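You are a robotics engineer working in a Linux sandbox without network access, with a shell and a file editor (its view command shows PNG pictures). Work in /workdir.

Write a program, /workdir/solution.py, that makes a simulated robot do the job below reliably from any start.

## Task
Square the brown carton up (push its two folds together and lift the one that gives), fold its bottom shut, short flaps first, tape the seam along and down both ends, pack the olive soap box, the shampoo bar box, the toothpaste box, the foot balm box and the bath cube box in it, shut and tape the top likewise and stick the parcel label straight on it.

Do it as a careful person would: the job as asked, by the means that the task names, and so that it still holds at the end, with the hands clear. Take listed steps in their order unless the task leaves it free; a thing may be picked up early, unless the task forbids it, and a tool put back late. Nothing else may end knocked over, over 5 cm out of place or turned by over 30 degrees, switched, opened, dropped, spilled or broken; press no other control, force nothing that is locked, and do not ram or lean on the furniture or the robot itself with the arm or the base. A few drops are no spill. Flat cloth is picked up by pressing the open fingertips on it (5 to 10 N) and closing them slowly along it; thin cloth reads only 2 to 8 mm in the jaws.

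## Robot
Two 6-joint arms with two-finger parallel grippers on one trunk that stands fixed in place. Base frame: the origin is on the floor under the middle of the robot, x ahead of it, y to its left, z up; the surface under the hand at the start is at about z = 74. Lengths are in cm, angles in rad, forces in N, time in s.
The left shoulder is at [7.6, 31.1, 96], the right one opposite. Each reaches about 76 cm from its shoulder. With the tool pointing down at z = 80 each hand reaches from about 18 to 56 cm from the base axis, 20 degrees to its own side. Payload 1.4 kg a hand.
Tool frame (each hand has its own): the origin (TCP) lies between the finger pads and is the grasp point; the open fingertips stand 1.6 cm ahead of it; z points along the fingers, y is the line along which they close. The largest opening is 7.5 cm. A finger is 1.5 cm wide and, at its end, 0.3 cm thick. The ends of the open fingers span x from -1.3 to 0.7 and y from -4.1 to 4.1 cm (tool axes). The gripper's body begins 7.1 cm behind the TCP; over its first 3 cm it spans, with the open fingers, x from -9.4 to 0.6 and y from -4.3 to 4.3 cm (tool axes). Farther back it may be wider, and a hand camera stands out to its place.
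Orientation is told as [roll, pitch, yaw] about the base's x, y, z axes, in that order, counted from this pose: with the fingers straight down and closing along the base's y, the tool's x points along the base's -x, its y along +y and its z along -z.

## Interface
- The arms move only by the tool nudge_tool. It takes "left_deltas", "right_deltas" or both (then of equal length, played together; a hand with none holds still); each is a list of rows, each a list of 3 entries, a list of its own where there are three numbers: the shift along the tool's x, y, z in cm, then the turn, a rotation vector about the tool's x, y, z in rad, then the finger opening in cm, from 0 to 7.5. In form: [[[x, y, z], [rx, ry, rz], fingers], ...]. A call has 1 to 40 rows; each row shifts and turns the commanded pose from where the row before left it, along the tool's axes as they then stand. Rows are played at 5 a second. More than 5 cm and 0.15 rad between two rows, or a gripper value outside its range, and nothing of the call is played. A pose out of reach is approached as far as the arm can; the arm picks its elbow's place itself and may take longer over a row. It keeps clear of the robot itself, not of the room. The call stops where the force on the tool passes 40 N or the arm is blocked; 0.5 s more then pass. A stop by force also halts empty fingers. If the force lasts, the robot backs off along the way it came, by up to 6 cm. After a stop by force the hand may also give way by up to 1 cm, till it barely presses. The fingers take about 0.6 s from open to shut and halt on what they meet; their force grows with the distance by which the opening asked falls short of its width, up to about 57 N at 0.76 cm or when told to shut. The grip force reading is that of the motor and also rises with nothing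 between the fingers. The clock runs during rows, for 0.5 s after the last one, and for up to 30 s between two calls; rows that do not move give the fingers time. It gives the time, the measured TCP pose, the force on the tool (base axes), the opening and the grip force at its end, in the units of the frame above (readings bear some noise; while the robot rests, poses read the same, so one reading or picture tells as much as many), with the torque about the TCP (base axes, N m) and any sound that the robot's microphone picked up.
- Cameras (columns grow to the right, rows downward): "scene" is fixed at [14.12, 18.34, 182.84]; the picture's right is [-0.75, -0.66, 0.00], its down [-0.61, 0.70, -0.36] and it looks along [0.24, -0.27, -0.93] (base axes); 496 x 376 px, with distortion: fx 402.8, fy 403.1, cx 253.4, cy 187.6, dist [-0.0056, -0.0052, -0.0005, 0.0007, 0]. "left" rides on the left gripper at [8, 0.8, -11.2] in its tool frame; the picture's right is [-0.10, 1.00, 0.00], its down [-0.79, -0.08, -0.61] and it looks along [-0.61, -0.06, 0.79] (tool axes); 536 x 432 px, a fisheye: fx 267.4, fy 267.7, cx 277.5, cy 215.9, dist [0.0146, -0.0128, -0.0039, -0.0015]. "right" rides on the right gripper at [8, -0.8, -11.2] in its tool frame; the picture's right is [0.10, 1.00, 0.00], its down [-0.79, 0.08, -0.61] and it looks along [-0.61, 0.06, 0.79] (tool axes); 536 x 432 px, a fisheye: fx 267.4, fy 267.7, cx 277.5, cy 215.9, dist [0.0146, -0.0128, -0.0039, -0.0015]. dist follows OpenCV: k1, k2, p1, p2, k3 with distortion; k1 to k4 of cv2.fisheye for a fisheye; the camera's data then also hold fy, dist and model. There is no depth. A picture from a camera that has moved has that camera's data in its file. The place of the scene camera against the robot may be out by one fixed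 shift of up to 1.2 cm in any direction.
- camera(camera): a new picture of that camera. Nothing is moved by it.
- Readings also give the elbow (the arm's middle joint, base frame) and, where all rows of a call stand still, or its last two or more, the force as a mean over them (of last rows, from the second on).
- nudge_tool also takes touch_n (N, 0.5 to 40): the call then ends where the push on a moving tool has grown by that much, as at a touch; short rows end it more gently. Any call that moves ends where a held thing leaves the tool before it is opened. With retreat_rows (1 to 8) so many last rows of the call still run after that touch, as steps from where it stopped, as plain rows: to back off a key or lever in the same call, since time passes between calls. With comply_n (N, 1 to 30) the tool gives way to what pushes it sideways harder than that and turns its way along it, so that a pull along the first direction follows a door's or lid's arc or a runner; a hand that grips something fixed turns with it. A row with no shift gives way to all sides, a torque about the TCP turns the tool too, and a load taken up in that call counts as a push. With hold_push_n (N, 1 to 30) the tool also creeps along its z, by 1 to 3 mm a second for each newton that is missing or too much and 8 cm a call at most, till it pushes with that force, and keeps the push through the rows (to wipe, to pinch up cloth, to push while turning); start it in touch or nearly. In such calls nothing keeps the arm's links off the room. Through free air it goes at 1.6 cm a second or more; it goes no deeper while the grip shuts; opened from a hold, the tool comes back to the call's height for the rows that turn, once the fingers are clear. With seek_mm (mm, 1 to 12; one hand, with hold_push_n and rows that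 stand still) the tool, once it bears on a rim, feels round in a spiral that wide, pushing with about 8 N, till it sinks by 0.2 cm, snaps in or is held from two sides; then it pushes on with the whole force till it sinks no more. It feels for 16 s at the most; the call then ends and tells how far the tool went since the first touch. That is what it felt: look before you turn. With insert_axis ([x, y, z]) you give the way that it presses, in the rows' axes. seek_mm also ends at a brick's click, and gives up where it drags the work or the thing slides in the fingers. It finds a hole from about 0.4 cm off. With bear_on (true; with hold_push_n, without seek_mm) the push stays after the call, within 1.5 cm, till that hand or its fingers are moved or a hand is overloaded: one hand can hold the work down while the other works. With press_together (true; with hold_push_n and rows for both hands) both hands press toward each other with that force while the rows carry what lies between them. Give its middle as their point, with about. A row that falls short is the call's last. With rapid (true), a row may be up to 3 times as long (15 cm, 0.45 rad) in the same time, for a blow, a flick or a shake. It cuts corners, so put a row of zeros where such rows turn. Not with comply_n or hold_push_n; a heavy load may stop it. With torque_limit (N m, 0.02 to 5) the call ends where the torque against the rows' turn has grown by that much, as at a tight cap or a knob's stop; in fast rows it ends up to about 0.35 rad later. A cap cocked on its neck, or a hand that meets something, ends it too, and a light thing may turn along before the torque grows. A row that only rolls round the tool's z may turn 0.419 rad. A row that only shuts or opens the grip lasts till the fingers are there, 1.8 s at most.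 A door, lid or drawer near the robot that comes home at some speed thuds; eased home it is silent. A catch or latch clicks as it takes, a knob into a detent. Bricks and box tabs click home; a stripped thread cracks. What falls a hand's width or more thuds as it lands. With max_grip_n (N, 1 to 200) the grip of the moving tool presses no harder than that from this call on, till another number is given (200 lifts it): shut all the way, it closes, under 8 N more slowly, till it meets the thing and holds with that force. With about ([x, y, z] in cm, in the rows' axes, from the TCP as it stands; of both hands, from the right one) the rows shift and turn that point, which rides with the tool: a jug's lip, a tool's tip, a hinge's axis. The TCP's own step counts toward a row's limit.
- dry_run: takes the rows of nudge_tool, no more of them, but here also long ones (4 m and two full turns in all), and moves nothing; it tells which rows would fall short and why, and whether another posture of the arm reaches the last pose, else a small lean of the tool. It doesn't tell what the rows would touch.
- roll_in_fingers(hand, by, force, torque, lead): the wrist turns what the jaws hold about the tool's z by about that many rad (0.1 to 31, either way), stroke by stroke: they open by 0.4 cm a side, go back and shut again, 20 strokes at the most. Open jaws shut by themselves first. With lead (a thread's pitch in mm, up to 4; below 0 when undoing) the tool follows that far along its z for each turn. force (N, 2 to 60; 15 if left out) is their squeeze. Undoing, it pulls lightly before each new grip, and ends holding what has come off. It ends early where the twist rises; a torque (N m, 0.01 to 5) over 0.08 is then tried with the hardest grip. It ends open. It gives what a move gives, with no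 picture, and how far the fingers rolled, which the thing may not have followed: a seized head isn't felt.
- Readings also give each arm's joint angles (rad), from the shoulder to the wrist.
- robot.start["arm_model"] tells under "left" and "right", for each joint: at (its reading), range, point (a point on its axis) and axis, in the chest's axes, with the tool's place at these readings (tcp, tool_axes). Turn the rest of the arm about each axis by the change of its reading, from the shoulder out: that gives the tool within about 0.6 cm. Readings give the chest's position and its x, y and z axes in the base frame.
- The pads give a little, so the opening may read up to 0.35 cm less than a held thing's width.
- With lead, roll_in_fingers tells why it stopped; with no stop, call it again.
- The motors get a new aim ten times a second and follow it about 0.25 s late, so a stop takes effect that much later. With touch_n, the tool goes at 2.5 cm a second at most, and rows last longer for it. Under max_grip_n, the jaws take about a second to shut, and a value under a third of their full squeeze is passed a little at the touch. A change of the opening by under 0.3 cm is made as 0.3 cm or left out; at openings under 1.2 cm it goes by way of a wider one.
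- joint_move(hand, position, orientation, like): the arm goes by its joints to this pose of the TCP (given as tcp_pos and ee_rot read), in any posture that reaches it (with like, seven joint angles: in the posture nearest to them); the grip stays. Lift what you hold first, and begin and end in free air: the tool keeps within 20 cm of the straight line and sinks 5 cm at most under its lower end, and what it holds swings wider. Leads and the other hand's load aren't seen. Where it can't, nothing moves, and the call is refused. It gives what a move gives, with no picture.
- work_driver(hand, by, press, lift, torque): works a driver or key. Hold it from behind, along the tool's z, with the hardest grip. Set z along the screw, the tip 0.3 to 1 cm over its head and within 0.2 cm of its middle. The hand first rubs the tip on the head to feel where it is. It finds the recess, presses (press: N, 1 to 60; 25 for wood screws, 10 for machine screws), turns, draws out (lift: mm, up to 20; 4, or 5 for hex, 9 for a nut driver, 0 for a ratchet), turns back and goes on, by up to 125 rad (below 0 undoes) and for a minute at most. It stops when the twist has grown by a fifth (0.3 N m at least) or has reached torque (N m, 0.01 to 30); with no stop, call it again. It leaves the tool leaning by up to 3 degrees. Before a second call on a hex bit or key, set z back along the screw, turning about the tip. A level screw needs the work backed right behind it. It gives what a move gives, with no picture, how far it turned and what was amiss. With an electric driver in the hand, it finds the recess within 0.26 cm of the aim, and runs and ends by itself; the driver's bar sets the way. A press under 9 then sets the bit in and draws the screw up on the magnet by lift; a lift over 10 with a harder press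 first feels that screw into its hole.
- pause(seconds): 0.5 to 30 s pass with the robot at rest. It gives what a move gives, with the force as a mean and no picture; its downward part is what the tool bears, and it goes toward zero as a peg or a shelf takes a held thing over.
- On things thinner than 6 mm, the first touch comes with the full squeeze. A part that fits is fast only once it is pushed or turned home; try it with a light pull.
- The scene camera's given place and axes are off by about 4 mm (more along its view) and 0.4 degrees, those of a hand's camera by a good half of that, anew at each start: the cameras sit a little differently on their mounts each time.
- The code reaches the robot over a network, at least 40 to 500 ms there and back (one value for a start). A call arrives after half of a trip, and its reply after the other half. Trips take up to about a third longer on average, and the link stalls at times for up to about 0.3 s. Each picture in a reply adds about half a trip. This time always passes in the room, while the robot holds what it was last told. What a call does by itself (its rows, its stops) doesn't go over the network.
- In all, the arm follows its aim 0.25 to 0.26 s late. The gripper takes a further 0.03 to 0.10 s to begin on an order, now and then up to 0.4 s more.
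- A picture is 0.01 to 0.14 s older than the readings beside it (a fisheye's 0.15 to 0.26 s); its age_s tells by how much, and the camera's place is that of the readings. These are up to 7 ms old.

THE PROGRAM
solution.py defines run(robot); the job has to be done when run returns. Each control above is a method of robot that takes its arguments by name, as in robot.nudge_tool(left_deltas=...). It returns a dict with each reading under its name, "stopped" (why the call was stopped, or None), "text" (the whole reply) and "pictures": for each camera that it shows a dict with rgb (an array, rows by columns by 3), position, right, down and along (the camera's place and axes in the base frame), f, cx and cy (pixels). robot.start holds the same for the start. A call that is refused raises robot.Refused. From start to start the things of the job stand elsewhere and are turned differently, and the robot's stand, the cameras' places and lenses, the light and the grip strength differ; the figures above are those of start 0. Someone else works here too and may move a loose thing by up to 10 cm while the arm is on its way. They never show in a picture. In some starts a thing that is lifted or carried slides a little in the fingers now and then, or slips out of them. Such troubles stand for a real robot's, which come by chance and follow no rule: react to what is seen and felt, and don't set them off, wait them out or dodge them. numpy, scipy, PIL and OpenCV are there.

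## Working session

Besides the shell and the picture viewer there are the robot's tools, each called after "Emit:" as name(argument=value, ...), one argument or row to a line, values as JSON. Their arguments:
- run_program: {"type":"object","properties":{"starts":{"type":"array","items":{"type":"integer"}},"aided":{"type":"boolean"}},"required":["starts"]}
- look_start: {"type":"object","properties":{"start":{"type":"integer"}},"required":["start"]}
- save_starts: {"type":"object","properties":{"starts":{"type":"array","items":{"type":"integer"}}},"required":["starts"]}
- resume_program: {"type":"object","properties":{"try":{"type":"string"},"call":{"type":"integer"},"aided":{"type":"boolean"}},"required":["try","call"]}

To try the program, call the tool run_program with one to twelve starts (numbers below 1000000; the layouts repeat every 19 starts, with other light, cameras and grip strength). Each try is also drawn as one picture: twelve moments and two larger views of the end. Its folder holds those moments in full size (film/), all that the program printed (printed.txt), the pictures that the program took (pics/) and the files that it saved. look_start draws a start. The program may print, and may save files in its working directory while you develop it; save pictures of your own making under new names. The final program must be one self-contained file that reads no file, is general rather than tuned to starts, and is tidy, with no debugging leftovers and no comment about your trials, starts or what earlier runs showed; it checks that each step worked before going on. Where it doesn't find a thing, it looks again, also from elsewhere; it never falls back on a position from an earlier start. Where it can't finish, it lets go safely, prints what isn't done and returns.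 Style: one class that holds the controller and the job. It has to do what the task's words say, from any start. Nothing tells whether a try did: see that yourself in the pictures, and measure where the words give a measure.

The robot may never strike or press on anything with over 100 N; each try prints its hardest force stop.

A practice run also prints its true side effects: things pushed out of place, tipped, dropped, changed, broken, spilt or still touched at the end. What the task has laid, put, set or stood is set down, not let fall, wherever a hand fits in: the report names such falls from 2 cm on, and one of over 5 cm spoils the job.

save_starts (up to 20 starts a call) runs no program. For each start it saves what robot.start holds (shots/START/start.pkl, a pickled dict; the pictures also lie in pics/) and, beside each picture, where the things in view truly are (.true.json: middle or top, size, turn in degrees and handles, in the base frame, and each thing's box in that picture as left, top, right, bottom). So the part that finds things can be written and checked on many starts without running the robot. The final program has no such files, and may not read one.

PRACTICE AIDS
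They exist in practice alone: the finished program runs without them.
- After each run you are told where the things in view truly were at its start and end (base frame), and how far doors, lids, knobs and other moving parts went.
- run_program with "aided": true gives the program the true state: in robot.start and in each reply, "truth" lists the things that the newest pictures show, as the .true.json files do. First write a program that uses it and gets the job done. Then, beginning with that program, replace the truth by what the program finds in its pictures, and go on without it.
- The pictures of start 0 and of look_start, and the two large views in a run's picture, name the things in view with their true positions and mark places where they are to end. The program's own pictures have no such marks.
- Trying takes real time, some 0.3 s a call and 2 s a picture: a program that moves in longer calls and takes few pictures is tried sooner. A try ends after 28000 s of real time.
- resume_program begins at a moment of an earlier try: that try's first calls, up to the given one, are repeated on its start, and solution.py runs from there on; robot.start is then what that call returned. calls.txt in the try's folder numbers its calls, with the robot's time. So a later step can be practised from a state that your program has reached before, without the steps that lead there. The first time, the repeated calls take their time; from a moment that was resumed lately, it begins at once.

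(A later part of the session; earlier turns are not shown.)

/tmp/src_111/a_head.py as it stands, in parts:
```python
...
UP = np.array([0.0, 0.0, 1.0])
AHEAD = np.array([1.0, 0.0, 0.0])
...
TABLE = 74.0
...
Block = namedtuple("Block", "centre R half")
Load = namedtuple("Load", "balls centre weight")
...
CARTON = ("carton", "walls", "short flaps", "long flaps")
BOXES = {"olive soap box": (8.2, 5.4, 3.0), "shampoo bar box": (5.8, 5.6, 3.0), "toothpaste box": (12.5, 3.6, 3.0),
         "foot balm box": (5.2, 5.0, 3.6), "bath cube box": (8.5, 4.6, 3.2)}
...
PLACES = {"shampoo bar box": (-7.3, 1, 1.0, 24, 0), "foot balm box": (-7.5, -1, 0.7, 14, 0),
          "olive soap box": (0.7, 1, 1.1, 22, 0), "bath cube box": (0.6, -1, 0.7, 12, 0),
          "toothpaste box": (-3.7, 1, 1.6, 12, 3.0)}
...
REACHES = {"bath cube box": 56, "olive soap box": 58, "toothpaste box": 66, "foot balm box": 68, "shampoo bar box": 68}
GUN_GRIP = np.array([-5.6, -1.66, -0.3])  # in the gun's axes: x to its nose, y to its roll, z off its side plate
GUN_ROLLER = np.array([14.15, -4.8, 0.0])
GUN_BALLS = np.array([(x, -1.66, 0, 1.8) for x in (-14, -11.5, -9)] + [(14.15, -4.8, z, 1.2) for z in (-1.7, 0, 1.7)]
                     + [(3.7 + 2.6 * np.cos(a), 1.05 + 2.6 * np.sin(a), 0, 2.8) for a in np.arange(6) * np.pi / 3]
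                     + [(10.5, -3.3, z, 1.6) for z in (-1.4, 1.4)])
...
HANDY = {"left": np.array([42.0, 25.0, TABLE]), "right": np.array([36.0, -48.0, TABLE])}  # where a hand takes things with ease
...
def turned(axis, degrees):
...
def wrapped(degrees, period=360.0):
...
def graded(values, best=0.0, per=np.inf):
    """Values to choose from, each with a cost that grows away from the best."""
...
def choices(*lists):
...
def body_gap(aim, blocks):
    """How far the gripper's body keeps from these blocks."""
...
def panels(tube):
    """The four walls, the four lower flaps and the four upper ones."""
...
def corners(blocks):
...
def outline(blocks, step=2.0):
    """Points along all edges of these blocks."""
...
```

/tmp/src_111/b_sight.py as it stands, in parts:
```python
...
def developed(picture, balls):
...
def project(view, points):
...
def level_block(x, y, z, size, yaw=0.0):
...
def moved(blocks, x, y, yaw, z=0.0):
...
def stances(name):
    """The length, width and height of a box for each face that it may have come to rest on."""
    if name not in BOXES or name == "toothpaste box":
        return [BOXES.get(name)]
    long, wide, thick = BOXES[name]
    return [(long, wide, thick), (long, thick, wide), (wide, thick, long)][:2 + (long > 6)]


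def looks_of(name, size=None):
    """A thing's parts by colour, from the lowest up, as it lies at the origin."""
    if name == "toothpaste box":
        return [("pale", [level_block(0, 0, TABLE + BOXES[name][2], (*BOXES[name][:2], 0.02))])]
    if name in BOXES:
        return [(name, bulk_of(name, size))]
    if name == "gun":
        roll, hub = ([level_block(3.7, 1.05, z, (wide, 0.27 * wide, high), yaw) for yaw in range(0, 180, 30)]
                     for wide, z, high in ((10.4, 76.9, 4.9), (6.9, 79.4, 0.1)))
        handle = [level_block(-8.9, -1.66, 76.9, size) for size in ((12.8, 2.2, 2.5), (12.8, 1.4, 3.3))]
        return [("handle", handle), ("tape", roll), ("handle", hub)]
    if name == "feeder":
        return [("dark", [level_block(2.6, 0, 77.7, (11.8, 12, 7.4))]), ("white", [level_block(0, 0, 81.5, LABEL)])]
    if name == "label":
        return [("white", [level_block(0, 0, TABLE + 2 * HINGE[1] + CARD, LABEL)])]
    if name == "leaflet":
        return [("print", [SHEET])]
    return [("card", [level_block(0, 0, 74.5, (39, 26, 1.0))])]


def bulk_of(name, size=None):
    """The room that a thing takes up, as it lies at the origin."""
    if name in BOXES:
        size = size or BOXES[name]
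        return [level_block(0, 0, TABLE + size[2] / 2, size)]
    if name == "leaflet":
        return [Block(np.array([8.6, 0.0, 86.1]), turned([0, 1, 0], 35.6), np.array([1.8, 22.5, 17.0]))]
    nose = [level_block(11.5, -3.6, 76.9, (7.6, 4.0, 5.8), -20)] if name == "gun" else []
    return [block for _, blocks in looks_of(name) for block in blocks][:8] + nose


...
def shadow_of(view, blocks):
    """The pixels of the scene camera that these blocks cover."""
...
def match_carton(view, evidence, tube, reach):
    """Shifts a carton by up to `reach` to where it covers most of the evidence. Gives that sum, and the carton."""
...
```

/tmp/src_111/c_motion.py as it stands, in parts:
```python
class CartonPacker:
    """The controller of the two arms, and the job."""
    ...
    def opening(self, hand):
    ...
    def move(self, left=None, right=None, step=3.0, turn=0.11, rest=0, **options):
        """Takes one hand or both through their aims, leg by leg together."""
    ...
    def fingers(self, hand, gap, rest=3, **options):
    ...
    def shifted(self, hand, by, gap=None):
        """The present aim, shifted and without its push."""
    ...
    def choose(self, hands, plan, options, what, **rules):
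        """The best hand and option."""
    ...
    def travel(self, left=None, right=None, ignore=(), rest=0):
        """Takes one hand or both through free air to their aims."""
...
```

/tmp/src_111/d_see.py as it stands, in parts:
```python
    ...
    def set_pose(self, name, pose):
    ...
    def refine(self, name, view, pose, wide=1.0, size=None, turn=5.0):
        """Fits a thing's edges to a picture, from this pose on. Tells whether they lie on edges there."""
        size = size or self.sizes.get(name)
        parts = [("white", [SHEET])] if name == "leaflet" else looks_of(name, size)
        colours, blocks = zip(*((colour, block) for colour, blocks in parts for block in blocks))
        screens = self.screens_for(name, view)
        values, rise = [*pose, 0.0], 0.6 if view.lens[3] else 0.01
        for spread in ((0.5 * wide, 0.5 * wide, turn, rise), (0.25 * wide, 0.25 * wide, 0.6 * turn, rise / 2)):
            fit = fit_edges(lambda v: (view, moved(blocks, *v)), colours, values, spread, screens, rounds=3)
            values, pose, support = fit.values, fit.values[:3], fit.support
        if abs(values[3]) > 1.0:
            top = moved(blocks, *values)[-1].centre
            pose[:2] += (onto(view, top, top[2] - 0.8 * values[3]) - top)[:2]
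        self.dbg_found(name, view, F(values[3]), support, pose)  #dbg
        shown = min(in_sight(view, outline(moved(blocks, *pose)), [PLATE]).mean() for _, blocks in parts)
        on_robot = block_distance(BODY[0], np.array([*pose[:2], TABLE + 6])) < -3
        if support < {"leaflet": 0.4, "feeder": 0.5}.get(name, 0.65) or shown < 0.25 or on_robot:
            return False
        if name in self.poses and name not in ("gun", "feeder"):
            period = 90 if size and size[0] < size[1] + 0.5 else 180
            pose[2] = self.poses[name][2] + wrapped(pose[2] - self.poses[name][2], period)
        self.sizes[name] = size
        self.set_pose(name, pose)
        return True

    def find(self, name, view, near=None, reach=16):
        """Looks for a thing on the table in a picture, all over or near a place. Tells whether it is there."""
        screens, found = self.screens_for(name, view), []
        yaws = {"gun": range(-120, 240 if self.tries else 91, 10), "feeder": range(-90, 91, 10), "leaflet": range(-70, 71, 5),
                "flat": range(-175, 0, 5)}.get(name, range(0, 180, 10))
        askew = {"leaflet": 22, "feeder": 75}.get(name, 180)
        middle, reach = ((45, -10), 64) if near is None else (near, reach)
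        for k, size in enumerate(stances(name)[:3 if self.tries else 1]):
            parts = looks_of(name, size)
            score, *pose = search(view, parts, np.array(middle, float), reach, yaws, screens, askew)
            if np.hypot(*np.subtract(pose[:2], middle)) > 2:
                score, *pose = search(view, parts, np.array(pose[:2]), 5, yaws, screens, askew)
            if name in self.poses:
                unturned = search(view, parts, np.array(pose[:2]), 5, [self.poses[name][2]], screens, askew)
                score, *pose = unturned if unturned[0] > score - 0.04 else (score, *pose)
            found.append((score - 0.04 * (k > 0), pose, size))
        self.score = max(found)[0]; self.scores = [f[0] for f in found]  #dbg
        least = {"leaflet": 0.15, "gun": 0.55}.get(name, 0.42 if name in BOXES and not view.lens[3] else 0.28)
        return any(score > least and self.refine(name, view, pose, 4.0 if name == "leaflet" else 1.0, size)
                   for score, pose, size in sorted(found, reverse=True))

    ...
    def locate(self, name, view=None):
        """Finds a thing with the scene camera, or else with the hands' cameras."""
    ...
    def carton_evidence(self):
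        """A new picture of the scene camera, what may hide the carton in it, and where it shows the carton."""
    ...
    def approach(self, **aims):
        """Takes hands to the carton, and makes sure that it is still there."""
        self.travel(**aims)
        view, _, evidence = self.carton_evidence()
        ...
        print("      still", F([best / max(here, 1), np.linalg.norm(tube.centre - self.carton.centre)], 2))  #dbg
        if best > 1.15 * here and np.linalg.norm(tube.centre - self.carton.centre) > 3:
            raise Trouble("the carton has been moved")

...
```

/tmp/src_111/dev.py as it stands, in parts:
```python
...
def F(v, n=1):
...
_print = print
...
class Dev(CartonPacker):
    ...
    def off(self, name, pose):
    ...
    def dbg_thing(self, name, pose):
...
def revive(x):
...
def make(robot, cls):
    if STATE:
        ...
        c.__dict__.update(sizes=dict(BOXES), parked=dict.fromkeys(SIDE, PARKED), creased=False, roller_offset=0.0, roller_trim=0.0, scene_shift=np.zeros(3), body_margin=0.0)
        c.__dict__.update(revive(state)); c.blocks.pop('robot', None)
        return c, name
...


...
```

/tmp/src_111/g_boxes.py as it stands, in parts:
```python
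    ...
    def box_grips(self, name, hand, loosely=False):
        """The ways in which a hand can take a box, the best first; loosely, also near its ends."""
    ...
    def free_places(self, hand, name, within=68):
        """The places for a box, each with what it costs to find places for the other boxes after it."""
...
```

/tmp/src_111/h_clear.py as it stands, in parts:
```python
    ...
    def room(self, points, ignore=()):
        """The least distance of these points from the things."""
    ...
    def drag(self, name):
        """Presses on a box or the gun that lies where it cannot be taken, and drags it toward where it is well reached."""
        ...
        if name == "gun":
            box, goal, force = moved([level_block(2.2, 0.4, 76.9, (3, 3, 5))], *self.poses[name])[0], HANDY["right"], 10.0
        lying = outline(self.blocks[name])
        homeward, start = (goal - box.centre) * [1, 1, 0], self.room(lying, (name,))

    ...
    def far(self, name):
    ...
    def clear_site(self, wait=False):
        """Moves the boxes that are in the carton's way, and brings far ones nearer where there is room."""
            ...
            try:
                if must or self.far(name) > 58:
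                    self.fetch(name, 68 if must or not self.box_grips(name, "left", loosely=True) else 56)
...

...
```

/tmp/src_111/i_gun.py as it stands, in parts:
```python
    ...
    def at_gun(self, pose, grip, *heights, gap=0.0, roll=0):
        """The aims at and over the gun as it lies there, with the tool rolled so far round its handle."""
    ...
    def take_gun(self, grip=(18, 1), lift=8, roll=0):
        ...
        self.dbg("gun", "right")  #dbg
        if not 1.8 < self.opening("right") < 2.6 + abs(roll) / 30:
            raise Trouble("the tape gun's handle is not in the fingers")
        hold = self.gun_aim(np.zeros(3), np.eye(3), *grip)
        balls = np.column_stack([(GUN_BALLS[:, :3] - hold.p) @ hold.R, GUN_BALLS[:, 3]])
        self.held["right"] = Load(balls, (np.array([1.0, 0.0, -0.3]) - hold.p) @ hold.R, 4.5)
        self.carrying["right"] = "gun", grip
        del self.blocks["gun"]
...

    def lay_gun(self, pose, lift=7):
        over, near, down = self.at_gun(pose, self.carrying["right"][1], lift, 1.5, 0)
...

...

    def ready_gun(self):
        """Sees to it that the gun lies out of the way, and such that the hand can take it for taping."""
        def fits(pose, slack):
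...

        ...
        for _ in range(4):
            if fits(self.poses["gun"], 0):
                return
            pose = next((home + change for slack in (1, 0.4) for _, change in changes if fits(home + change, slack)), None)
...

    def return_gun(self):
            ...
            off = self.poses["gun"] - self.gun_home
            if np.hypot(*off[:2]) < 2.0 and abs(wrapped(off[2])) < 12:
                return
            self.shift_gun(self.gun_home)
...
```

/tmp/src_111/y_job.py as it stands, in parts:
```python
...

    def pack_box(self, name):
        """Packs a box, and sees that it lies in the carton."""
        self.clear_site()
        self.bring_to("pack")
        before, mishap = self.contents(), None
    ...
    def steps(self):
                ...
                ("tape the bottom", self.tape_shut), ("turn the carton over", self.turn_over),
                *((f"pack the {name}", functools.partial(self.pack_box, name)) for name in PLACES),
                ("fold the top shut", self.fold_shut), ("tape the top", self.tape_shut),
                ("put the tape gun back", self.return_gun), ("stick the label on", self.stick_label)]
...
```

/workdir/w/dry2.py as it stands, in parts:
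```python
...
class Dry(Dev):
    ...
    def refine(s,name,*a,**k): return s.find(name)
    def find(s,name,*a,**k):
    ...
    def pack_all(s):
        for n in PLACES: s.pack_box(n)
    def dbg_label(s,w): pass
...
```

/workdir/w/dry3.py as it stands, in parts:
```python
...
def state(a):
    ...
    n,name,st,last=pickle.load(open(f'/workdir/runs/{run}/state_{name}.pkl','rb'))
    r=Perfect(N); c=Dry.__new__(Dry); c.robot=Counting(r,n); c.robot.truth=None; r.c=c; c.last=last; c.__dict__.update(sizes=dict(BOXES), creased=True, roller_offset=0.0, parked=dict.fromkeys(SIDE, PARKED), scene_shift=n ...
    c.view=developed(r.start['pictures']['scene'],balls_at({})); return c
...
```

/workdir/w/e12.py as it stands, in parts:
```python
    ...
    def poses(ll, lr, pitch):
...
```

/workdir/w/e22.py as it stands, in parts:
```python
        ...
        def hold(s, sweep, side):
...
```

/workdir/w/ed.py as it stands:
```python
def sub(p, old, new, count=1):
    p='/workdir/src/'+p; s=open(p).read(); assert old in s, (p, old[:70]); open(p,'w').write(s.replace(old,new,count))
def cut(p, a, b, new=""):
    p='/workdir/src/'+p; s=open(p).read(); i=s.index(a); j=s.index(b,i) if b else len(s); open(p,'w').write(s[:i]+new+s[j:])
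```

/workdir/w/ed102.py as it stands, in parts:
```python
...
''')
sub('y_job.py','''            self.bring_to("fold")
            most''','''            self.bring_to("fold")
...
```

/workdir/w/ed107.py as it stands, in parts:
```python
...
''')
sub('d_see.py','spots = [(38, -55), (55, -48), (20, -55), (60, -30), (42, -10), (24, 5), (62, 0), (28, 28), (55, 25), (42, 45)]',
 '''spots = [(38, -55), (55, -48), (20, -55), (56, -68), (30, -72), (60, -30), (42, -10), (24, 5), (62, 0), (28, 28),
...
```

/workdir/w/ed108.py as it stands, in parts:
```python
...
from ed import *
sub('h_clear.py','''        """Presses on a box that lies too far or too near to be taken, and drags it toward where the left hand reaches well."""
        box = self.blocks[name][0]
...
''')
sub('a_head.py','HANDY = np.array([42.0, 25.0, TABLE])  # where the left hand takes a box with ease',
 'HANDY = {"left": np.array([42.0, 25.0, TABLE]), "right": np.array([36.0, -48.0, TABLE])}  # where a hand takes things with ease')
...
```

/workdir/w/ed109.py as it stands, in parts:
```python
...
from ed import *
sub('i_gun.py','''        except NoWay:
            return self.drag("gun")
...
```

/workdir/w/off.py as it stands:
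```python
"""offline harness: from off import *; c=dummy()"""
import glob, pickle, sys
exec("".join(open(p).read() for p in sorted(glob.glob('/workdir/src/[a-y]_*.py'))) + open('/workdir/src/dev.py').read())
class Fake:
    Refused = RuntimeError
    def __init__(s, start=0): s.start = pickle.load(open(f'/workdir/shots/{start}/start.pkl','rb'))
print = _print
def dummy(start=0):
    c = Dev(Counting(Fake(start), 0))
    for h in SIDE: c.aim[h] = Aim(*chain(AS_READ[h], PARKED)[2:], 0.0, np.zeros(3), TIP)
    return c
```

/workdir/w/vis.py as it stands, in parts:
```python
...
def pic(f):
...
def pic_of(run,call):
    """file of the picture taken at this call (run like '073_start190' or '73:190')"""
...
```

```bash
cd /workdir && sed -n '/^== survey/,/^== room/p' runs/111_start395/log.txt | cut -c1-200 | grep -v "^ *[lr]: \|find\[" | head -60; sed -n '/^== p2/,$p' runs/111_start395/log.txt | cut -c1-200 | head -40
```

```text
== survey call 62 t=192
   cpu 72
   choose move the tape gun [(-0.75, 'right', (array([  4.32496768, -59.5701937 , -44.35842506]), (-10, -1, 0)))]
      came down (1.63 1.26)
  T68 gun wall=2  ([24.6, -18.1, 74.2], -129.0, 0) 
   laid[75] gun (4 -60 -44) err (-1.4 -1.0 2.6)
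   choose move the shampoo bar box [(-11.94, 'left', ((0, -20, 0), ((59.5, 27.5, 75.5), 30), 180))]
  T79 picked shampoo bar box wall=2  ([24.6, -18.1, 74.2], -129.0, 0) 
   laid[84] shampoo (60 28 -153) err (-0.7 1.0 0.3)
   choose move the toothpaste box [(-11.58, 'left', ((0, -35, 0), ((64.5, 12.5, 75.5), 0), 180))]
  T88 picked toothpaste box wall=2  ([24.6, -18.1, 74.2], -129.0, 0) 
   laid[93] toothpa (64 12 163) err (0.1 0.8 1.3)
   choose move the bath cube box [(-10.76, 'left', ((0, -20, 3.15), ((57.0, 20.0, 75.5), 0), 180))]
  T97 picked bath cube box wall=2  ([24.6, -18.1, 74.2], -129.0, 0) 
   laid[102] bath cu (57 20 169) err (-0.2 0.9 1.9)
   choose move the foot balm box [(-10.43, 'left', ((1, -55, 1.5), ((67.0, 20.0, 75.5), 0), 180))]
      came down (1.09 -1.61)
  T107 picked foot balm box wall=2   ('in', [21.1, -15.3, 82.3], -129.0)
   laid[112] foot ba (67 20 81) err (0.0 0.8 0.7)
   choose move the olive soap box [(0.10, 'right', ((2, -30, 0), ((37.0, 0.0, 75.5), 0), 0))]
   !! near right -1.6 olive soap box in fingers<pick<put_aside
  T117 picked olive soap box wall=2   ('in', [21.1, -15.3, 82.3], -129.0)
   laid[122] olive s (37 0 -44) err (0.5 -0.2 -1.1)
   choose move the olive soap box [(-4.99, 'left', ((2, -50, 0), ((67.0, 0.0, 75.5), 0), 0))]
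  T127 picked olive soap box wall=2  ([24.6, -18.1, 74.2], -129.0, 0) 
   laid[132] olive s (67 0 -26) err (0.9 0.4 0.8)
   pair slide the carton -0.83 {'left': (16, 0, 180, 10), 'right': (8, 10, 180, 0)} ['(0.58 1.03)', '(0.30 0.13)']
      still (1.00 0.80)
   !! near right -0.3 robot in slide_carton<place_flat<make_room
  T137 pressed wall=2  ([24.6, -18.1, 74.2], -129.0, 0) 
   !! near right -0.2 robot in slide_carton<place_flat<make_room
  T138 slid wall=2  ([46.3, -1.4, 74.2], -102.0, 0) 
== room call 141 t=442
== p2 call 361 t=1088
   cpu 227
      top 1 (0.20 0.03)
   SEE[362] (39.4 -0.1 79.3) yaw -42 sh 90 fl (-2 -1 2 0) agree 0.94 sup 0.65 (1.10) | err (0.3 -0.1) yaw 0.3 sh 0.1  [44.6, 6.1, 79.2] | exp (0.0 -0.0) 0 -0
      top 1 (0.20 0.03)
   SEE[368] (39.4 -0.1 79.3) yaw -42 sh 90 fl (-2 -1 1 0) agree 0.94 sup 0.65 (1.10) | err (0.3 -0.1) yaw 0.4 sh 0.1  [44.6, 6.1, 79.2] | exp (-0.0 0.0) -0 -0
   changed 0.0
!! TROUBLE p3 371 there is no way to bring the olive soap box beside the site | None | fetch < pack_box < pack_box < attempt
Trouble: there is no way to bring the olive soap box beside the site.
      top 1 (0.19 0.03)
      top 1 (0.19 0.03)
   SEE[372] (39.4 -0.1 79.3) yaw -42 sh 90 fl (-2 -1 2 1) agree 0.94 sup 0.64 (1.10 1.08 1.06 1.06 1.08 0.97 0.98) | err (0.3 -0.1) yaw 0.3 sh 0.1  [44.6, 6.1, 79.2] | exp (0.1 0.0) 0 -0
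   find[372s] gun 0.00/1.00/(-0.0) (6 -60 -47) err (0.1 -0.8 -0.1)
   find[374h] gun 0.76/0.88/(0.5) (5 -60 -47) err (-0.0 -1.6 0.3)
   find[374s] olive s 0.00/0.95/(-0.0) (67 -0 -27) err (0.8 0.1 0.2)
   find[374s] toothpa 0.00/0.98/(0.0) (60 28 145) err (0.5 0.6 -0.7)
   find[374s] bath cu 0.00/0.97/(0.0) (58 20 168) err (0.6 0.5 0.6)
      top 1 (0.19 0.03)
   SEE[376] (39.4 -0.1 79.3) yaw -42 sh 90 fl (-2 -1 2 1) agree 0.94 sup 0.65 (1.10) | err (0.3 -0.1) yaw 0.3 sh 0.1  [44.6, 6.1, 79.2] | exp (0.0 -0.0) -0 -0
      top 1 (0.18 0.03)
   SEE[382] (39.4 -0.1 79.3) yaw -42 sh 90 fl (-2 -1 1 -0) agree 0.94 sup 0.65 (1.10) | err (0.3 -0.1) yaw 0.3 sh 0.1  [44.6, 6.1, 79.2] | exp (-0.1 -0.0) 0 -0
   changed 0.0
!! TROUBLE p3 385 there is no way to bring the olive soap box beside the site | None | fetch < pack_box < pack_box < attempt
Trouble: there is no way to bring the olive soap box beside the site.
      top 1 (0.20 0.03)
      top 1 (0.20 0.03)
   SEE[386] (39.4 -0.1 79.3) yaw -42 sh 90 fl (-2 -1 1 0) agree 0.94 sup 0.65 (1.10 1.08 1.06 1.07 1.08 0.97 0.98) | err (0.3 -0.1) yaw 0.4 sh 0.2  [44.6, 6.1, 79.2] | exp (0.0 0.0) -0 -0
   find[386s] gun 0.00/1.00/(-0.0) (5 -60 -45) err (-0.1 -1.0 2.1)
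   find[388h] gun 0.75/0.91/(0.5) (5 -60 -47) err (-0.0 -1.5 0.3)
   find[388s] olive s 0.00/0.95/(-0.0) (67 -0 -27) err (0.8 0.1 0.2)
   find[388s] toothpa 0.00/0.98/(0.0) (60 28 145) err (0.5 0.6 -0.8)
   find[388s] bath cu 0.00/0.97/(0.0) (58 20 167) err (0.7 0.5 0.4)
      top 1 (0.20 0.03)
   SEE[390] (39.4 -0.1 79.3) yaw -42 sh 90 fl (-2 -1 1 0) agree 0.94 sup 0.64 (1.10) | err (0.3 -0.1) yaw 0.4 sh 0.2  [44.6, 6.1, 79.2] | exp (0.0 0.0) 0 -0
      top 1 (0.19 0.03)
   SEE[396] (39.4 -0.1 79.3) yaw -42 sh 90 fl (-2 -1 1 1) agree 0.94 sup 0.65 (1.10) | err (0.3 -0.1) yaw 0.3 sh 0.2  [44.6, 6.1, 79.2] | exp (0.0 -0.0) 0 -0
   changed 0.0
!! TROUBLE p3 399 there is no way to bring the olive soap box beside the site | None | fetch < pack_box < pack_box < attempt
Trouble: there is no way to bring the olive soap box beside the site.
      top 1 (0.20 0.03)
```

```bash
cd /workdir && sed -n 200,236p runs/111_start386/calls.txt | grep camera | tr '\n' ' '; ls runs/111_start386/pics | sed -n '1,200p' | grep png | tail -60 | tr '\n' ' '; cat w/see.py
```

```text
208 620.9 s camera 210 641.1 s camera 212 648.4 s camera 214 656.2 s camera 216 664.6 s camera 218 673.0 s camera 220 682.8 s camera 222 692.2 s camera 224 702.0 s camera 226 714.6 s camera 228 725.3 s camera 230 735.1 s camera 232 743.8 s camera 234 752.7 s camera 155_scene.png 167_scene.png 169_scene.png 180_scene.png 182_scene.png 192_scene.png 194_scene.png 200_scene.png 202_scene.png 209_scene.png 211_scene.png 227_scene.png 228_scene.png 230_right.png 241_scene.png 243_right.png 245_right.png 248_right.png 250_right.png 252_right.png 254_right.png 257_right.png 259_right.png 261_right.png 263_left.png 266_left.png 268_left.png 270_left.png 276_scene.png 278_right.png 280_right.png 282_right.png 285_right.png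 287_right.png 289_right.png 291_right.png 293_right.png 296_right.png 298_left.png 300_left.png 302_left.png 304_left.png 311_scene.png 313_right.png 315_right.png 317_right.png 319_right.png 322_right.png 324_right.png 326_right.png 328_right.png 330_right.png 332_left.png 335_left.png 337_left.png 339_left.png 345_scene.png 347_right.png 349_right.png 351_right.png """see.py cols scale run:call[:x0,y0,x1,y1] ... (run may be left out after the first)"""
from vis import *
ims=[]; run=None
for a in sys.argv[3:]:
    p=a.split(':')
    if '_' in p[0]: run=p.pop(0).replace('_','_start')
    im=cv2.imread(pic_of(run,int(p[0])))
    if len(p)>1: c=[int(v) for v in p[1].split(',')]; im=im[c[1]:c[3],c[0]:c[2]]
    sc=float(sys.argv[2]); im=cv2.resize(im,None,fx=sc,fy=sc,interpolation=cv2.INTER_CUBIC if sc>1 else cv2.INTER_AREA)
    cv2.putText(im,run[-3:]+':'+p[0],(3,14),0,0.5,(0,255,255),1); ims.append(im)
sheet(ims,int(sys.argv[1]))
```

```bash
cd /workdir && w/py see.py 3 1 111_386:208 210 212 216 111_387:304 327; sed -n 300,306p runs/111_start387/calls.txt; sed -n 325,329p runs/111_start387/calls.txt
```

```text
300 858.3 s camera
301 860.1 s nudge_tool
302 863.6 s nudge_tool
303 865.1 s nudge_tool
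304 870.2 s nudge_tool
305 870.3 s camera
306 872.5 s nudge_tool
325 951.5 s nudge_tool
326 953.0 s nudge_tool
327 958.1 s nudge_tool
328 958.2 s camera
329 960.4 s nudge_toolTraceback (most recent call last):
  File "/workdir/w/see.py", line 7, in <module>
    im=cv2.imread(pic_of(run,int(p[0])))
                  ~~~~~~^^^^^^^^^^^^^^^
  File "/workdir/w/vis.py", line 38, in pic_of
    return dict(zip(cams[::-1],files[::-1]))[call]
           ~~~~~~~~~~~~~~~~~~~~~~~~~~~~~~~~~^^^^^^
KeyError: 304
```

```bash
cd /workdir && w/py see.py 3 1 111_386:208 210 212 216 111_387:305 328
```

```text
(no output)
```

View /workdir/w/m.png

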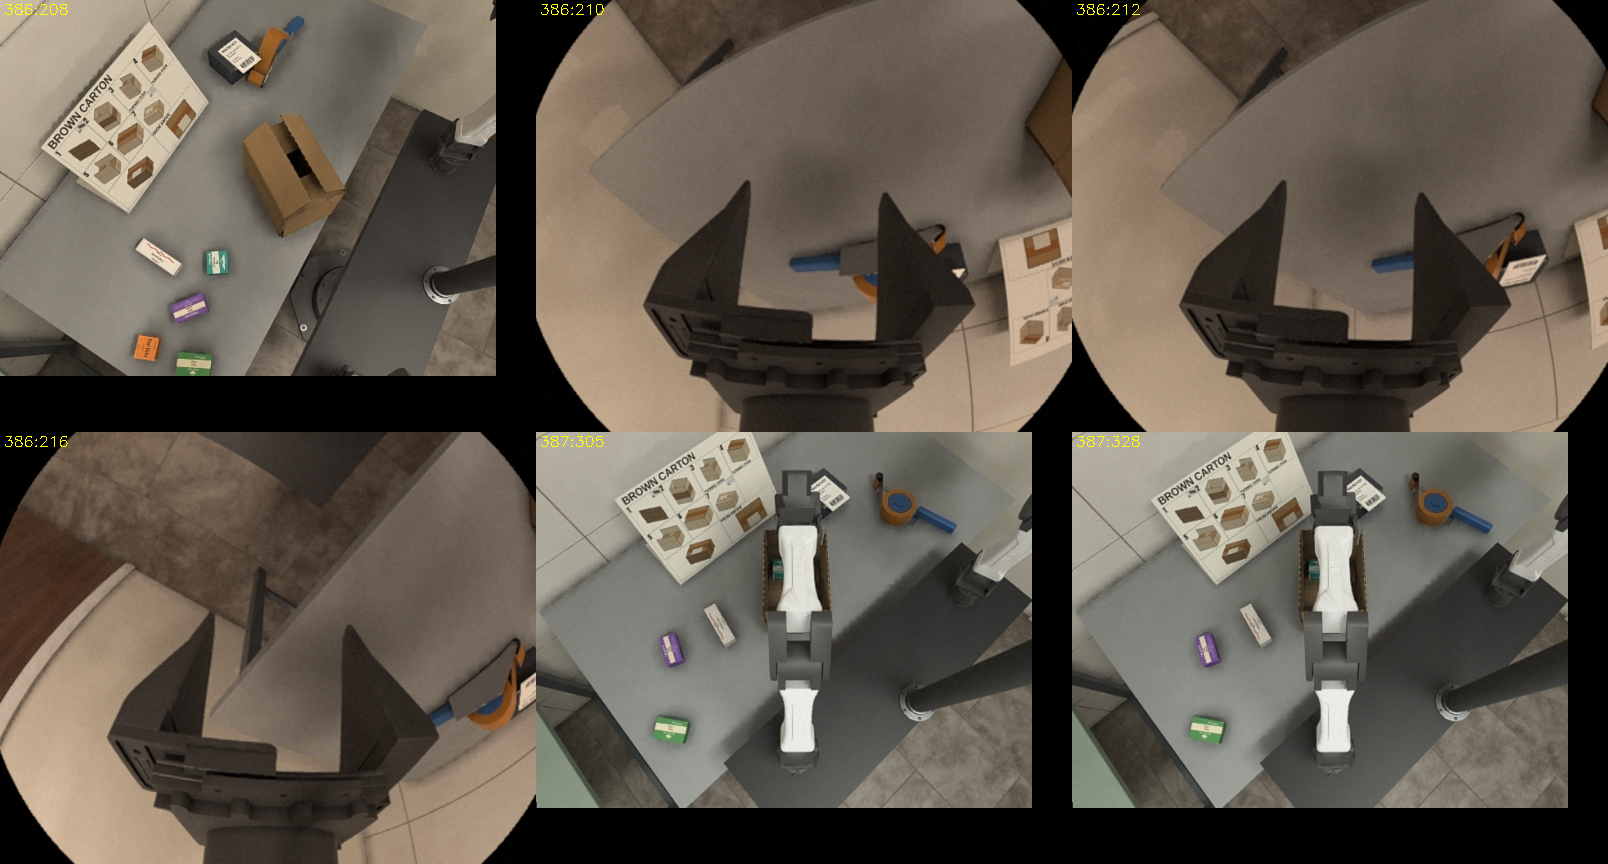

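```bash
cd /workdir && sed -n '/^def match_carton/,/^def \|^class /p;/^def card_evidence/,/^def /p' src/b_sight.py; sed -n '/^== turn/,/^== p2/p' runs/111_start395/log.txt | grep "choose\|laid" | cut -c1-200
cat > w/s46.py <<'EOF'
from dry3 import *
from off import _print
c=state("111_395:p2")
for n in BOXES:
    if n not in c.packed: _print(n,F(c.poses[n]),round(c.far(n),1))
_print(np.round(c.table[:,0]))
n="olive soap box"
for w in (56,58,62,68):
    p=c.free_places("left",n,w); _print(w,len(p),[(round(a,1),F(b[0][:2]),b[1]) for a,b in p[:4]])
_print(len(c.box_grips(n,"left")),len(c.box_grips(n,"left",True)),len(c.box_grips(n,"right",True)))
EOF
w/py s46.py
```

```text
def card_evidence(view, others):
    """For each pixel of the scene camera: 1 where it shows the carton, -1 where it does not, 0 where there is no telling."""
    hidden = cv2.dilate(shadow_of(view, others), np.ones((5, 5), np.uint8))
    for pixel, ball in zip(project(view, view.balls[:, :3]), view.balls):
        size = view.lens[0][0] * ball[3] / max((ball[:3] - view.position) @ view.R[:, 2], 10)
        cv2.circle(hidden, tuple(np.int32(pixel).tolist()), int(size), 1, -1)
    coloured = np.clip(np.linalg.norm(view.tint, axis=-1) / 0.1 - 2.2, 0, 1)
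    return np.float32(2 * np.maximum(likeness(view, "card"), 0.75 * coloured) - 1) * (1 - hidden)


def match_carton(view, evidence, tube, reach):
def match_carton(view, evidence, tube, reach):
    """Shifts a carton by up to `reach` to where it covers most of the evidence. Gives that sum, and the carton."""
    mask = shadow_of(view, panels(tube))
    x, y, wide, high = cv2.boundingRect(mask)
    if not wide:
        return -np.inf, tube
    slack = int(reach * view.lens[0][0] / np.linalg.norm(tube.centre - view.position))
    window = np.pad(evidence, slack)[y:y + high + 2 * slack, x:x + wide + 2 * slack]
    _, best, _, shift = cv2.minMaxLoc(cv2.matchTemplate(window, np.float32(mask[y:y + high, x:x + wide]), cv2.TM_CCORR))
    return best, tube._replace(centre=at_height(view, project(view, tube.centre) + shift - slack, tube.centre[2]))
   choose pack the shampoo bar box [(-1.21, 'left', ((3, -45, 0), 0, 0))]
   choose move the toothpaste box [(-6.36, 'left', ((0, -35, 0), ((59.5, 27.5, 75.5), -30), 180))]
   laid[337] toothpa (60 28 147) err (-0.6 0.8 0.3)
   choose pack the foot balm box [(-1.36, 'left', ((1, -40, 0), 0, 0))]
olive soap box (67.0 0.0 -26.2) 68.0
toothpaste box (59.5 27.5 147.3) 53.6
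bath cube box (57.0 20.0 168.9) 52.0
[[ 109.  -16.]
 [  58.   36.]
 [ -30.  -51.]
 [  21. -103.]]
56 0 []
58 0 []
62 7 [(np.float64(5.1), '(64.5 10.0)', 0), (np.float64(7.2), '(64.5 10.0)', -30), (np.float64(7.7), '(64.5 12.5)', 30), (np.float64(8.6), '(64.5 12.5)', -30)]
68 58 [(np.float64(4.4), '(67.0 7.5)', 0), (np.float64(4.5), '(67.0 5.0)', 0), (np.float64(4.6), '(67.0 2.5)', 0), (np.float64(4.6), '(69.5 7.5)', 0)]
7 12 0
```

```bash
cd /workdir && cat > w/s47.py <<'EOF'
from dry3 import *
from vis import pic_of, pic
from off import _print
def load(f):
    out=[]
    with open(f,'rb') as h:
        while True:
            try: out.append(revive(pickle.load(h)))
            except EOFError: return out
for run,st,calls in (('111_start387',"111_387:p1",(282,305,328,351,374,397)),):
  looks={l[0]:l for l in load(f'/workdir/runs/{run}/looks.pkl')}
  for n in calls:
    if n not in looks or looks[n][1]!="scene": continue
    c=state(st)
    v=looks[n][2]; p=pic(pic_of(run,n)); dv=developed(p,v.balls); v=v._replace(tint=dv.tint,light=dv.light)
    c.look=lambda cam:v
    view,_,ev=c.carton_evidence(); area=shadow_of(view,panels(c.carton)).sum()
    out=[]
    for sh in ((0,0),(5,0),(0,5),(-4,-4),(8,-6)):
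        t=c.carton._replace(centre=c.carton.centre+[*sh,0])
        here,(best,tube)=match_carton(view,ev,t,1.5)[0],match_carton(view,ev,t,12); out.append(round((best-here)/area,3))
    _print(n,area,round(here/area,2),out)
EOF
w/py s47.py
```

```text
282 6745 0.03 [np.float64(0.0), np.float64(0.083), np.float64(0.141), np.float64(0.228), np.float64(0.007)]
305 6745 0.0 [np.float64(0.001), np.float64(0.083), np.float64(0.13), np.float64(0.223), np.float64(0.003)]
328 6745 0.0 [np.float64(0.001), np.float64(0.083), np.float64(0.13), np.float64(0.223), np.float64(0.003)]
351 6745 0.0 [np.float64(0.001), np.float64(0.086), np.float64(0.134), np.float64(0.223), np.float64(0.005)]
374 6745 0.0 [np.float64(0.001), np.float64(0.083), np.float64(0.13), np.float64(0.224), np.float64(0.003)]
397 6745 0.0 [np.float64(0.001), np.float64(0.085), np.float64(0.132), np.float64(0.224), np.float64(0.004)]
```

```bash
cd /workdir && cat > w/ed110.py <<'EOF'
import sys; sys.path.insert(0,'/workdir/w')
from ed import *
sub('d_see.py','if best > 1.15 * here and np','if best > 1.15 * here + 300 and np')
sub('h_clear.py','if must or self.far(name) > 58:','if must or self.far(name) > max(REACHES[name] - 3, 58):')
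sub('y_job.py','''    def pack_box(self, name):
        """Packs a box, and sees that it lies in the carton."""
        self.clear_site()
''','''    def pack_box(self):
        """Packs the next box, or first its neighbour where that is nearer to hand, and sees that it lies in the carton."""
        self.clear_site()
        name, *later = (name for name in PLACES if name not in self.packed)
        if len(later) == 2 and self.far(name) - REACHES[name] > max(self.far(later[0]) - REACHES[later[0]], 3):
            name = later[0]
''')
sub('y_job.py','''                *((f"pack the {name}", functools.partial(self.pack_box, name)) for name in PLACES),
''','''                *((f"pack box {k + 1} of {len(BOXES)}", self.pack_box) for k in range(len(BOXES))),
''')
# gun on its edge or its other side
sub('a_head.py','GUN_ROLLER = ','''GUN_RESTS = {0: (0, 0.0), 90: (6, -0.7), 180: (0, 0.0), -90: (20, 1.5)}  # rolled so far: its nose's pitch, its grip's rise
GUN_ROLLER = ''')
sub('b_sight.py','''    """The length, width and height of a box for each face that it may have come to rest on."""
    if name not in BOXES or name == "toothpaste box":
        return [BOXES.get(name)]
''','''    """How a thing may have come to rest: a box's length, width and height, or how far the gun has rolled."""
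    if name not in BOXES or name == "toothpaste box":
        return list(GUN_RESTS) if name == "gun" else [BOXES.get(name)]
''')
sub('b_sight.py','''def looks_of(name, size=None):
''','''def rolled(blocks, roll):
    """Parts of the gun as they lie when it rests rolled so far round its handle."""
    (pitch, rise), grip = GUN_RESTS[roll or 0], np.array([*GUN_GRIP[:2], 76.9])
    R = turned([0, -1, 0], pitch) @ turned(AHEAD, roll or 0)
    return [Block(grip + rise * UP + R @ (block.centre - grip), R @ block.R, block.half) for block in blocks]


def looks_of(name, size=None):
''')
sub('b_sight.py','''        return [("handle", handle), ("tape", roll), ("handle", hub)]
''','''        return [("handle", rolled(handle, size)), ("tape", rolled(roll, size))] + [("handle", hub)] * (not size)
''')
sub('b_sight.py','''    nose = [level_block(11.5, -3.6, 76.9, (7.6, 4.0, 5.8), -20)] if name == "gun" else []
    return [block for _, blocks in looks_of(name) for block in blocks][:8] + nose
''','''    nose = rolled([level_block(11.5, -3.6, 76.9, (7.6, 4.0, 5.8), -20)], size) if name == "gun" else []
    return [block for _, blocks in looks_of(name, size) for block in blocks][:8] + nose
''')
sub('d_see.py','        size = size or self.sizes.get(name)\n','        size = self.sizes.get(name) if size is None else size\n')
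sub('d_see.py','stances(name)[:3 if self.tries else 1]','stances(name)[:4 if self.tries else 1]')
sub('i_gun.py','''        if not 1.8 < self.opening("right") < 2.6 + abs(roll) / 30:
''','''        if not 1.8 < self.opening("right") < 2.6 + abs(roll) / 30 + self.sizes["gun"] % 180 / 70:
''')
sub('i_gun.py','''        balls = np.column_stack([(GUN_BALLS[:, :3] - hold.p) @ hold.R, GUN_BALLS[:, 3]])
        self.held["right"] = Load(balls, (np.array([1.0, 0.0, -0.3]) - hold.p) @ hold.R, 4.5)
''','''        R = turned(AHEAD, -self.sizes["gun"]) @ hold.R
        balls = np.column_stack([(GUN_BALLS[:, :3] - hold.p) @ R, GUN_BALLS[:, 3]])
        self.held["right"] = Load(balls, (np.array([1.0, 0.0, -0.3]) - hold.p) @ R, 4.5)
''')
cut('i_gun.py','    def lay_gun(','    def ready_gun(','''    def lay_gun(self, pose, lift=7, roll=0):
        """Lays the gun down, or with the tool rolled sets it on its edge, from which it sinks as the fingers leave it."""
        over, near, down = self.at_gun(pose, self.carrying["right"][1], *np.add([lift, 1.5, 0], abs(roll) / 40), roll=roll)
        self.travel(right=over)
        self.move(right=near, step=2.0)
        self.move(right=down._replace(push=-5.5 * UP), step=0.5)
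        self.held["right"] = self.carrying["right"] = None
        self.move(right=down)
        self.fingers("right", 5.0 if roll else 6.0)
        self.set_pose("gun", pose)
        self.move(right=[self.shifted("right", -6 * down.R[:, 2] * bool(roll) + z * UP) for z in (0, 8)])
        self.dbg_thing("gun", pose)  #dbg

    def shift_gun(self, goal):
        """Lays the gun there by whichever grip serves both places, or turned only halfway where none does. A gun that
        does not lie on its plate is rolled toward it; one that cannot be gripped is dragged nearer."""
        start, rest = self.poses["gun"], self.sizes["gun"]
        halfway = np.array([*goal[:2], goal[2] + wrapped(start[2] - goal[2]) / 2])

        def plan(_, pose, hold, turn):
            lean, side, roll = hold
            return [*self.at_gun(start, (lean, side), 8, 0, gap=6.0, roll=roll),
                    *self.at_gun(pose, (lean, side), 8 + abs(roll) / 8, abs(turn) / 40, gap=6.0, roll=turn)]

        holds = choices(graded(range(-40, 51, 10), 20, 40), graded((-1, 1)), graded((-35, -20, 0, 20, 35), 0, 12))
        below = [*self.blocks["gun"], level_block(*start[:2], TABLE, (80, 80, 0))]
        holds = [(cost, hold) for cost, hold in holds if body_gap(plan("right", goal, hold, 0)[1], below) > 0]
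        poses = [(0, goal)] + [(3, halfway)] * bool(self.room(outline(moved(bulk_of("gun"), *halfway)), ("gun",)) > 0.5)
        turns = graded({0: [0], 90: [-60, -50], 180: [-80, -70], -90: [60, 50]}[rest])
        try:
            pose, (*grip, roll), turn = self.choose(["right"], plan, choices(poses, holds, turns), "move the tape gun",
                                                    ignore=("gun", "table", *CARTON))[1]
        except NoWay:
            self.gun_home = start if self.gun_home is None else self.gun_home
            return self.drag("gun")
        self.take_gun(grip, 4 + abs(roll) / 8 + 2 * bool(rest), roll)
        self.lay_gun(pose, 4 + abs(roll) / 8, turn)
        if rest:
            self.locate("gun")

''')
sub('i_gun.py','''            if fits(self.poses["gun"], 0):
''','''            if not self.sizes["gun"] and fits(self.poses["gun"], 0):
''')
sub('i_gun.py','''            if np.hypot(*off[:2]) < 2.0 and abs(wrapped(off[2])) < 12:
''','''            if not self.sizes["gun"] and np.hypot(*off[:2]) < 2.0 and abs(wrapped(off[2])) < 12:
''')
sub('h_clear.py','''            box, goal, force = moved([level_block(2.2, 0.4, 76.9, (3, 3, 5))], *self.poses[name])[0], HANDY["right"], 10.0
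''','''            roll, top = self.blocks[name][2].centre, corners(self.blocks[name][2:8])[:, 2].max()
            box, goal, force = level_block(*roll[:2], top - 2.5, (3, 3, 5)), HANDY["right"], 10.0
''')
EOF
python3 w/ed110.py; grep -n "def graded" -A8 src/a_head.py; grep -n "def choices" -A8 src/a_head.py; grep -n "def body_gap" -A8 src/*.py; grep -n "sizes" src/*.py | cut -c1-140; grep -n "def turned" -A4 src/a_head.py
```

```text
132:def graded(values, best=0.0, per=np.inf):
133-    """Values to choose from, each with a cost that grows away from the best."""
134-    return [(abs(value - best) / per, value) for value in values]
135-
136-
137-def choices(*lists):
138-    return sorted(((sum(cost for cost, _ in pick), tuple(value for _, value in pick))
139-                   for pick in itertools.product(*lists)), key=lambda choice: choice[0])
140-
137:def choices(*lists):
138-    return sorted(((sum(cost for cost, _ in pick), tuple(value for _, value in pick))
139-                   for pick in itertools.product(*lists)), key=lambda choice: choice[0])
140-
141-
142-FLAP_POSTURES = choices(graded(range(90, 271, 15), 180, 300), graded(range(0, 51, 10), 40, 50),
143-                        graded(range(-45, 46, 15), 0, 60))
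144-
145-
src/a_head.py:239:def body_gap(aim, blocks):
src/a_head.py-240-    """How far the gripper's body keeps from these blocks."""
src/a_head.py-241-    balls = hand_balls(aim.gap)
src/a_head.py-242-    balls = balls[balls[:, 2] < -6]
src/a_head.py-243-    return min((block_distance(block, aim.p + balls[:, :3] @ aim.R.T) - balls[:, 3]).min() for block in blocks)
src/a_head.py-244-
src/a_head.py-245-
src/a_head.py-246-def side_of(tube, k):
src/a_head.py-247-    """The middle of a wall's upper crease, and the way out of the wall. Sides 0 and 2 are the carton's ends."""
src/c_motion.py:17:        self.poses, self.sizes, self.parked, self.packed = {}, dict(BOXES), dict.fromkeys(SIDE, PARKED), []
src/c_motion.py:317:        sizes = np.maximum.reduce([np.linalg.norm(np.diff(p, axis=0), axis=1) / 3.8, turns / 0.125,
src/c_motion.py:319:        gone = np.concatenate([[0], np.cumsum(sizes + 1e-6)])
src/d_see.py:41:            self.blocks[name] = moved(bulk_of(name, self.sizes.get(name)), *pose)
src/d_see.py:45:        size = self.sizes.get(name) if size is None else size
src/d_see.py:64:        self.sizes[name] = size
src/d_see.py:188:            """The arm for errors that are counted in their usual sizes. Its tool is near to where it is read."""
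src/dev.py:222:        c.__dict__.update(sizes=dict(BOXES), parked=dict.fromkeys(SIDE, PARKED), creased=False, roller_offset=0.0, roller_tri
src/g_boxes.py:41:        if self.sizes[name] != BOXES[name]:
src/h_clear.py:104:        if self.sizes[name] == BOXES[name]:
src/h_clear.py:165:            if self.sizes[name] != BOXES[name]:
src/i_gun.py:25:        if not 1.8 < self.opening("right") < 2.6 + abs(roll) / 30 + self.sizes["gun"] % 180 / 70:
src/i_gun.py:28:        R = turned(AHEAD, -self.sizes["gun"]) @ hold.R
src/i_gun.py:51:        start, rest = self.poses["gun"], self.sizes["gun"]
src/i_gun.py:92:            if not self.sizes["gun"] and fits(self.poses["gun"], 0):
src/i_gun.py:104:            if not self.sizes["gun"] and np.hypot(*off[:2]) < 2.0 and abs(wrapped(off[2])) < 12:
90:def turned(axis, degrees):
91-    return cv2.Rodrigues(unit(axis) * np.radians(degrees))[0]
92-
93-
94-def rotvec(R):
```

```bash
cd /workdir && python3 - <<'EOF'
import sys; sys.path.insert(0,'/workdir/w')
from ed import *
sub('c_motion.py','{}, dict(BOXES), dict.fromkeys','{}, dict(BOXES, gun=0), dict.fromkeys')
sub('dev.py',"c.blocks.pop('robot', None)","c.blocks.pop('robot', None); c.sizes['gun'] = c.sizes.get('gun') or 0")
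EOF
sed -i 's/c.blocks.pop("robot",None); c.acts=\[\]/c.blocks.pop("robot",None); c.sizes["gun"]=c.sizes.get("gun") or 0; c.acts=[]/' w/dry3.py
sed -i 's/for n in PLACES: s.pack_box(n)/for n in PLACES: s.pack_box()/' w/dry2.py
cat > w/real.py <<'EOF'
from dry3 import *
from vis import pic_of, pic
from off import _print
def load(f):
    out=[]
    with open(f,'rb') as h:
        while True:
            try: out.append(revive(pickle.load(h)))
            except EOFError: return out
def view_of(run,n):
    run=run.replace('_','_start')
    v={l[0]:l for l in load(f'/workdir/runs/{run}/looks.pkl')}[n][2]; dv=developed(pic(pic_of(run,n)),v.balls)
    return v._replace(tint=dv.tint,light=dv.light)
def seeing(a):
    c=state(a); c.refine=lambda *a,**k: CartonPacker.refine(c,*a,**k); c.find=lambda *a,**k: CartonPacker.find(c,*a,**k)
    c.dbg_found=lambda name,view,a,support,pose: _print('    refine',name,a,round(support,2),np.round(pose,1))
    return c
EOF
cat > w/s48.py <<'EOF'
from real import *
from off import _print
for n,near in ((208,None),(210,(55,-48)),(212,(55,-48))):
    c=seeing("111_386:fold1"); c.tries=1; del c.blocks["gun"]; t0=time.time()
    ok=c.find("gun",view_of("111_386",n),near,22); _print(n,ok,np.round(c.scores,2),c.sizes["gun"],F(c.poses["gun"]),round(time.time()-t0,1))
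for run,st,n in (("111_386","111_386:room",63+1),("111_386","111_386:fold1",195),("111_386","111_386:fold1",197)):
    c=seeing(st); c.tries=1
    ok=c.find("gun",view_of(run,n),c.poses["gun"][:2],12); _print(n,ok,np.round(c.scores,2),c.sizes["gun"],F(c.poses["gun"]))
EOF
w/py s48.py; w/py dry3.py 111_395:p2 "pack_box();pack_box();pack_box()"
```

```text
208 False [0.23 0.5  0.37 0.44] 0 (41.7 -49.5 22.2) 35.8
210 False [0.26 0.26 0.28 0.31] 0 (41.7 -49.5 22.2) 11.5
212 False [0.21 0.29 0.23 0.31] 0 (41.7 -49.5 22.2) 16.3
    refine gun (0.0) 0.97 [ 44.  -51.    8.1]
64 True [0.71 0.35 0.38 0.46] 0 (44.0 -51.0 8.1)
    refine gun (-0.0) 0.99 [ 41.2 -49.8  21.5]
195 True [0.7  0.28 0.37 0.44] 0 (41.2 -49.8 21.5)
    refine gun (0.4) 0.92 [ 40.9 -49.6  21.6]
197 True [0.8  0.32 0.37 0.29] 0 (40.9 -49.6 21.6)
111_395:p2 ok l:bath l:oliv l:oliv l:toot cpu=8
```

```bash
cd /workdir && python3 - <<'EOF'
import sys; sys.path.insert(0,'/workdir/w')
from ed import *
sub('d_see.py','least = {"leaflet": 0.15, "gun": 0.55}','least = {"leaflet": 0.15, "gun": 0.4 if self.tries else 0.55}')
EOF
cat > w/s48.py <<'EOF'
from real import *
from off import _print
c=seeing("111_386:fold1"); c.tries=1; del c.blocks["gun"]
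v=view_of("111_386",208)
ok=c.find("gun",v,(60,-50),16); _print(ok,np.round(c.scores,2),c.sizes["gun"],F(c.poses["gun"]))
ims=[]
for n in (208,210,216):
    v=view_of("111_386",n); im=cv2.resize(cv2.imread(pic_of("111_start386",n)),None,fx=3,fy=3,interpolation=cv2.INTER_CUBIC)
    P=project(v,outline(c.blocks["gun"],0.7))*3+1
    for p in P: cv2.circle(im,tuple(np.int32(p).tolist()),1,(0,255,0),-1)
    m=np.clip(P.mean(0).astype(int),250,[im.shape[1]-250,im.shape[0]-250]); ims.append(im[m[1]-250:m[1]+250,m[0]-250:m[0]+250])
cv2.imwrite('/workdir/w/m.png',np.hstack(ims))
c.find=lambda *a,**k: Dry.find(c,*a,**k); c.refine=lambda *a,**k: True
def loc(name): 
    if c.acts[-1].startswith("gun"): c.sizes["gun"]=0
    c.set_pose("gun",c.poses["gun"])
c.locate=loc
c.ready_gun(); _print(c.acts)
EOF
w/py s48.py
```

```text
    refine gun (-0.0) 0.64 [ 63.6 -49.4  88. ]
    refine gun (-0.0) 0.57 [ 63.6 -50.9  85. ]
False [0.23 0.51 0.37 0.44] 0 (41.7 -49.5 22.2)Traceback (most recent call last):
  File "/workdir/w/s48.py", line 9, in <module>
    P=project(v,outline(c.blocks["gun"],0.7))*3+1
                        ~~~~~~~~^^^^^^^
KeyError: 'gun'
```

```bash
cd /workdir && python3 - <<'EOF'
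import sys; sys.path.insert(0,'/workdir/w')
from ed import *
sub('d_see.py','if support < {"leaflet": 0.4, "feeder": 0.5}.get(name, 0.65) or','if support < {"leaflet": 0.4, "feeder": 0.5, "gun": 0.5 if size else 0.65}.get(name, 0.65) or')
EOF
w/py s48.py
```

```text
    refine gun (-0.0) 0.64 [ 63.6 -49.4  88. ]
True [0.23 0.51 0.37 0.44] 90 (63.6 -49.4 88.0)
['[r -1.5 feeder in move]', 'gun(64 -49 88)(45 -50 58)']
```

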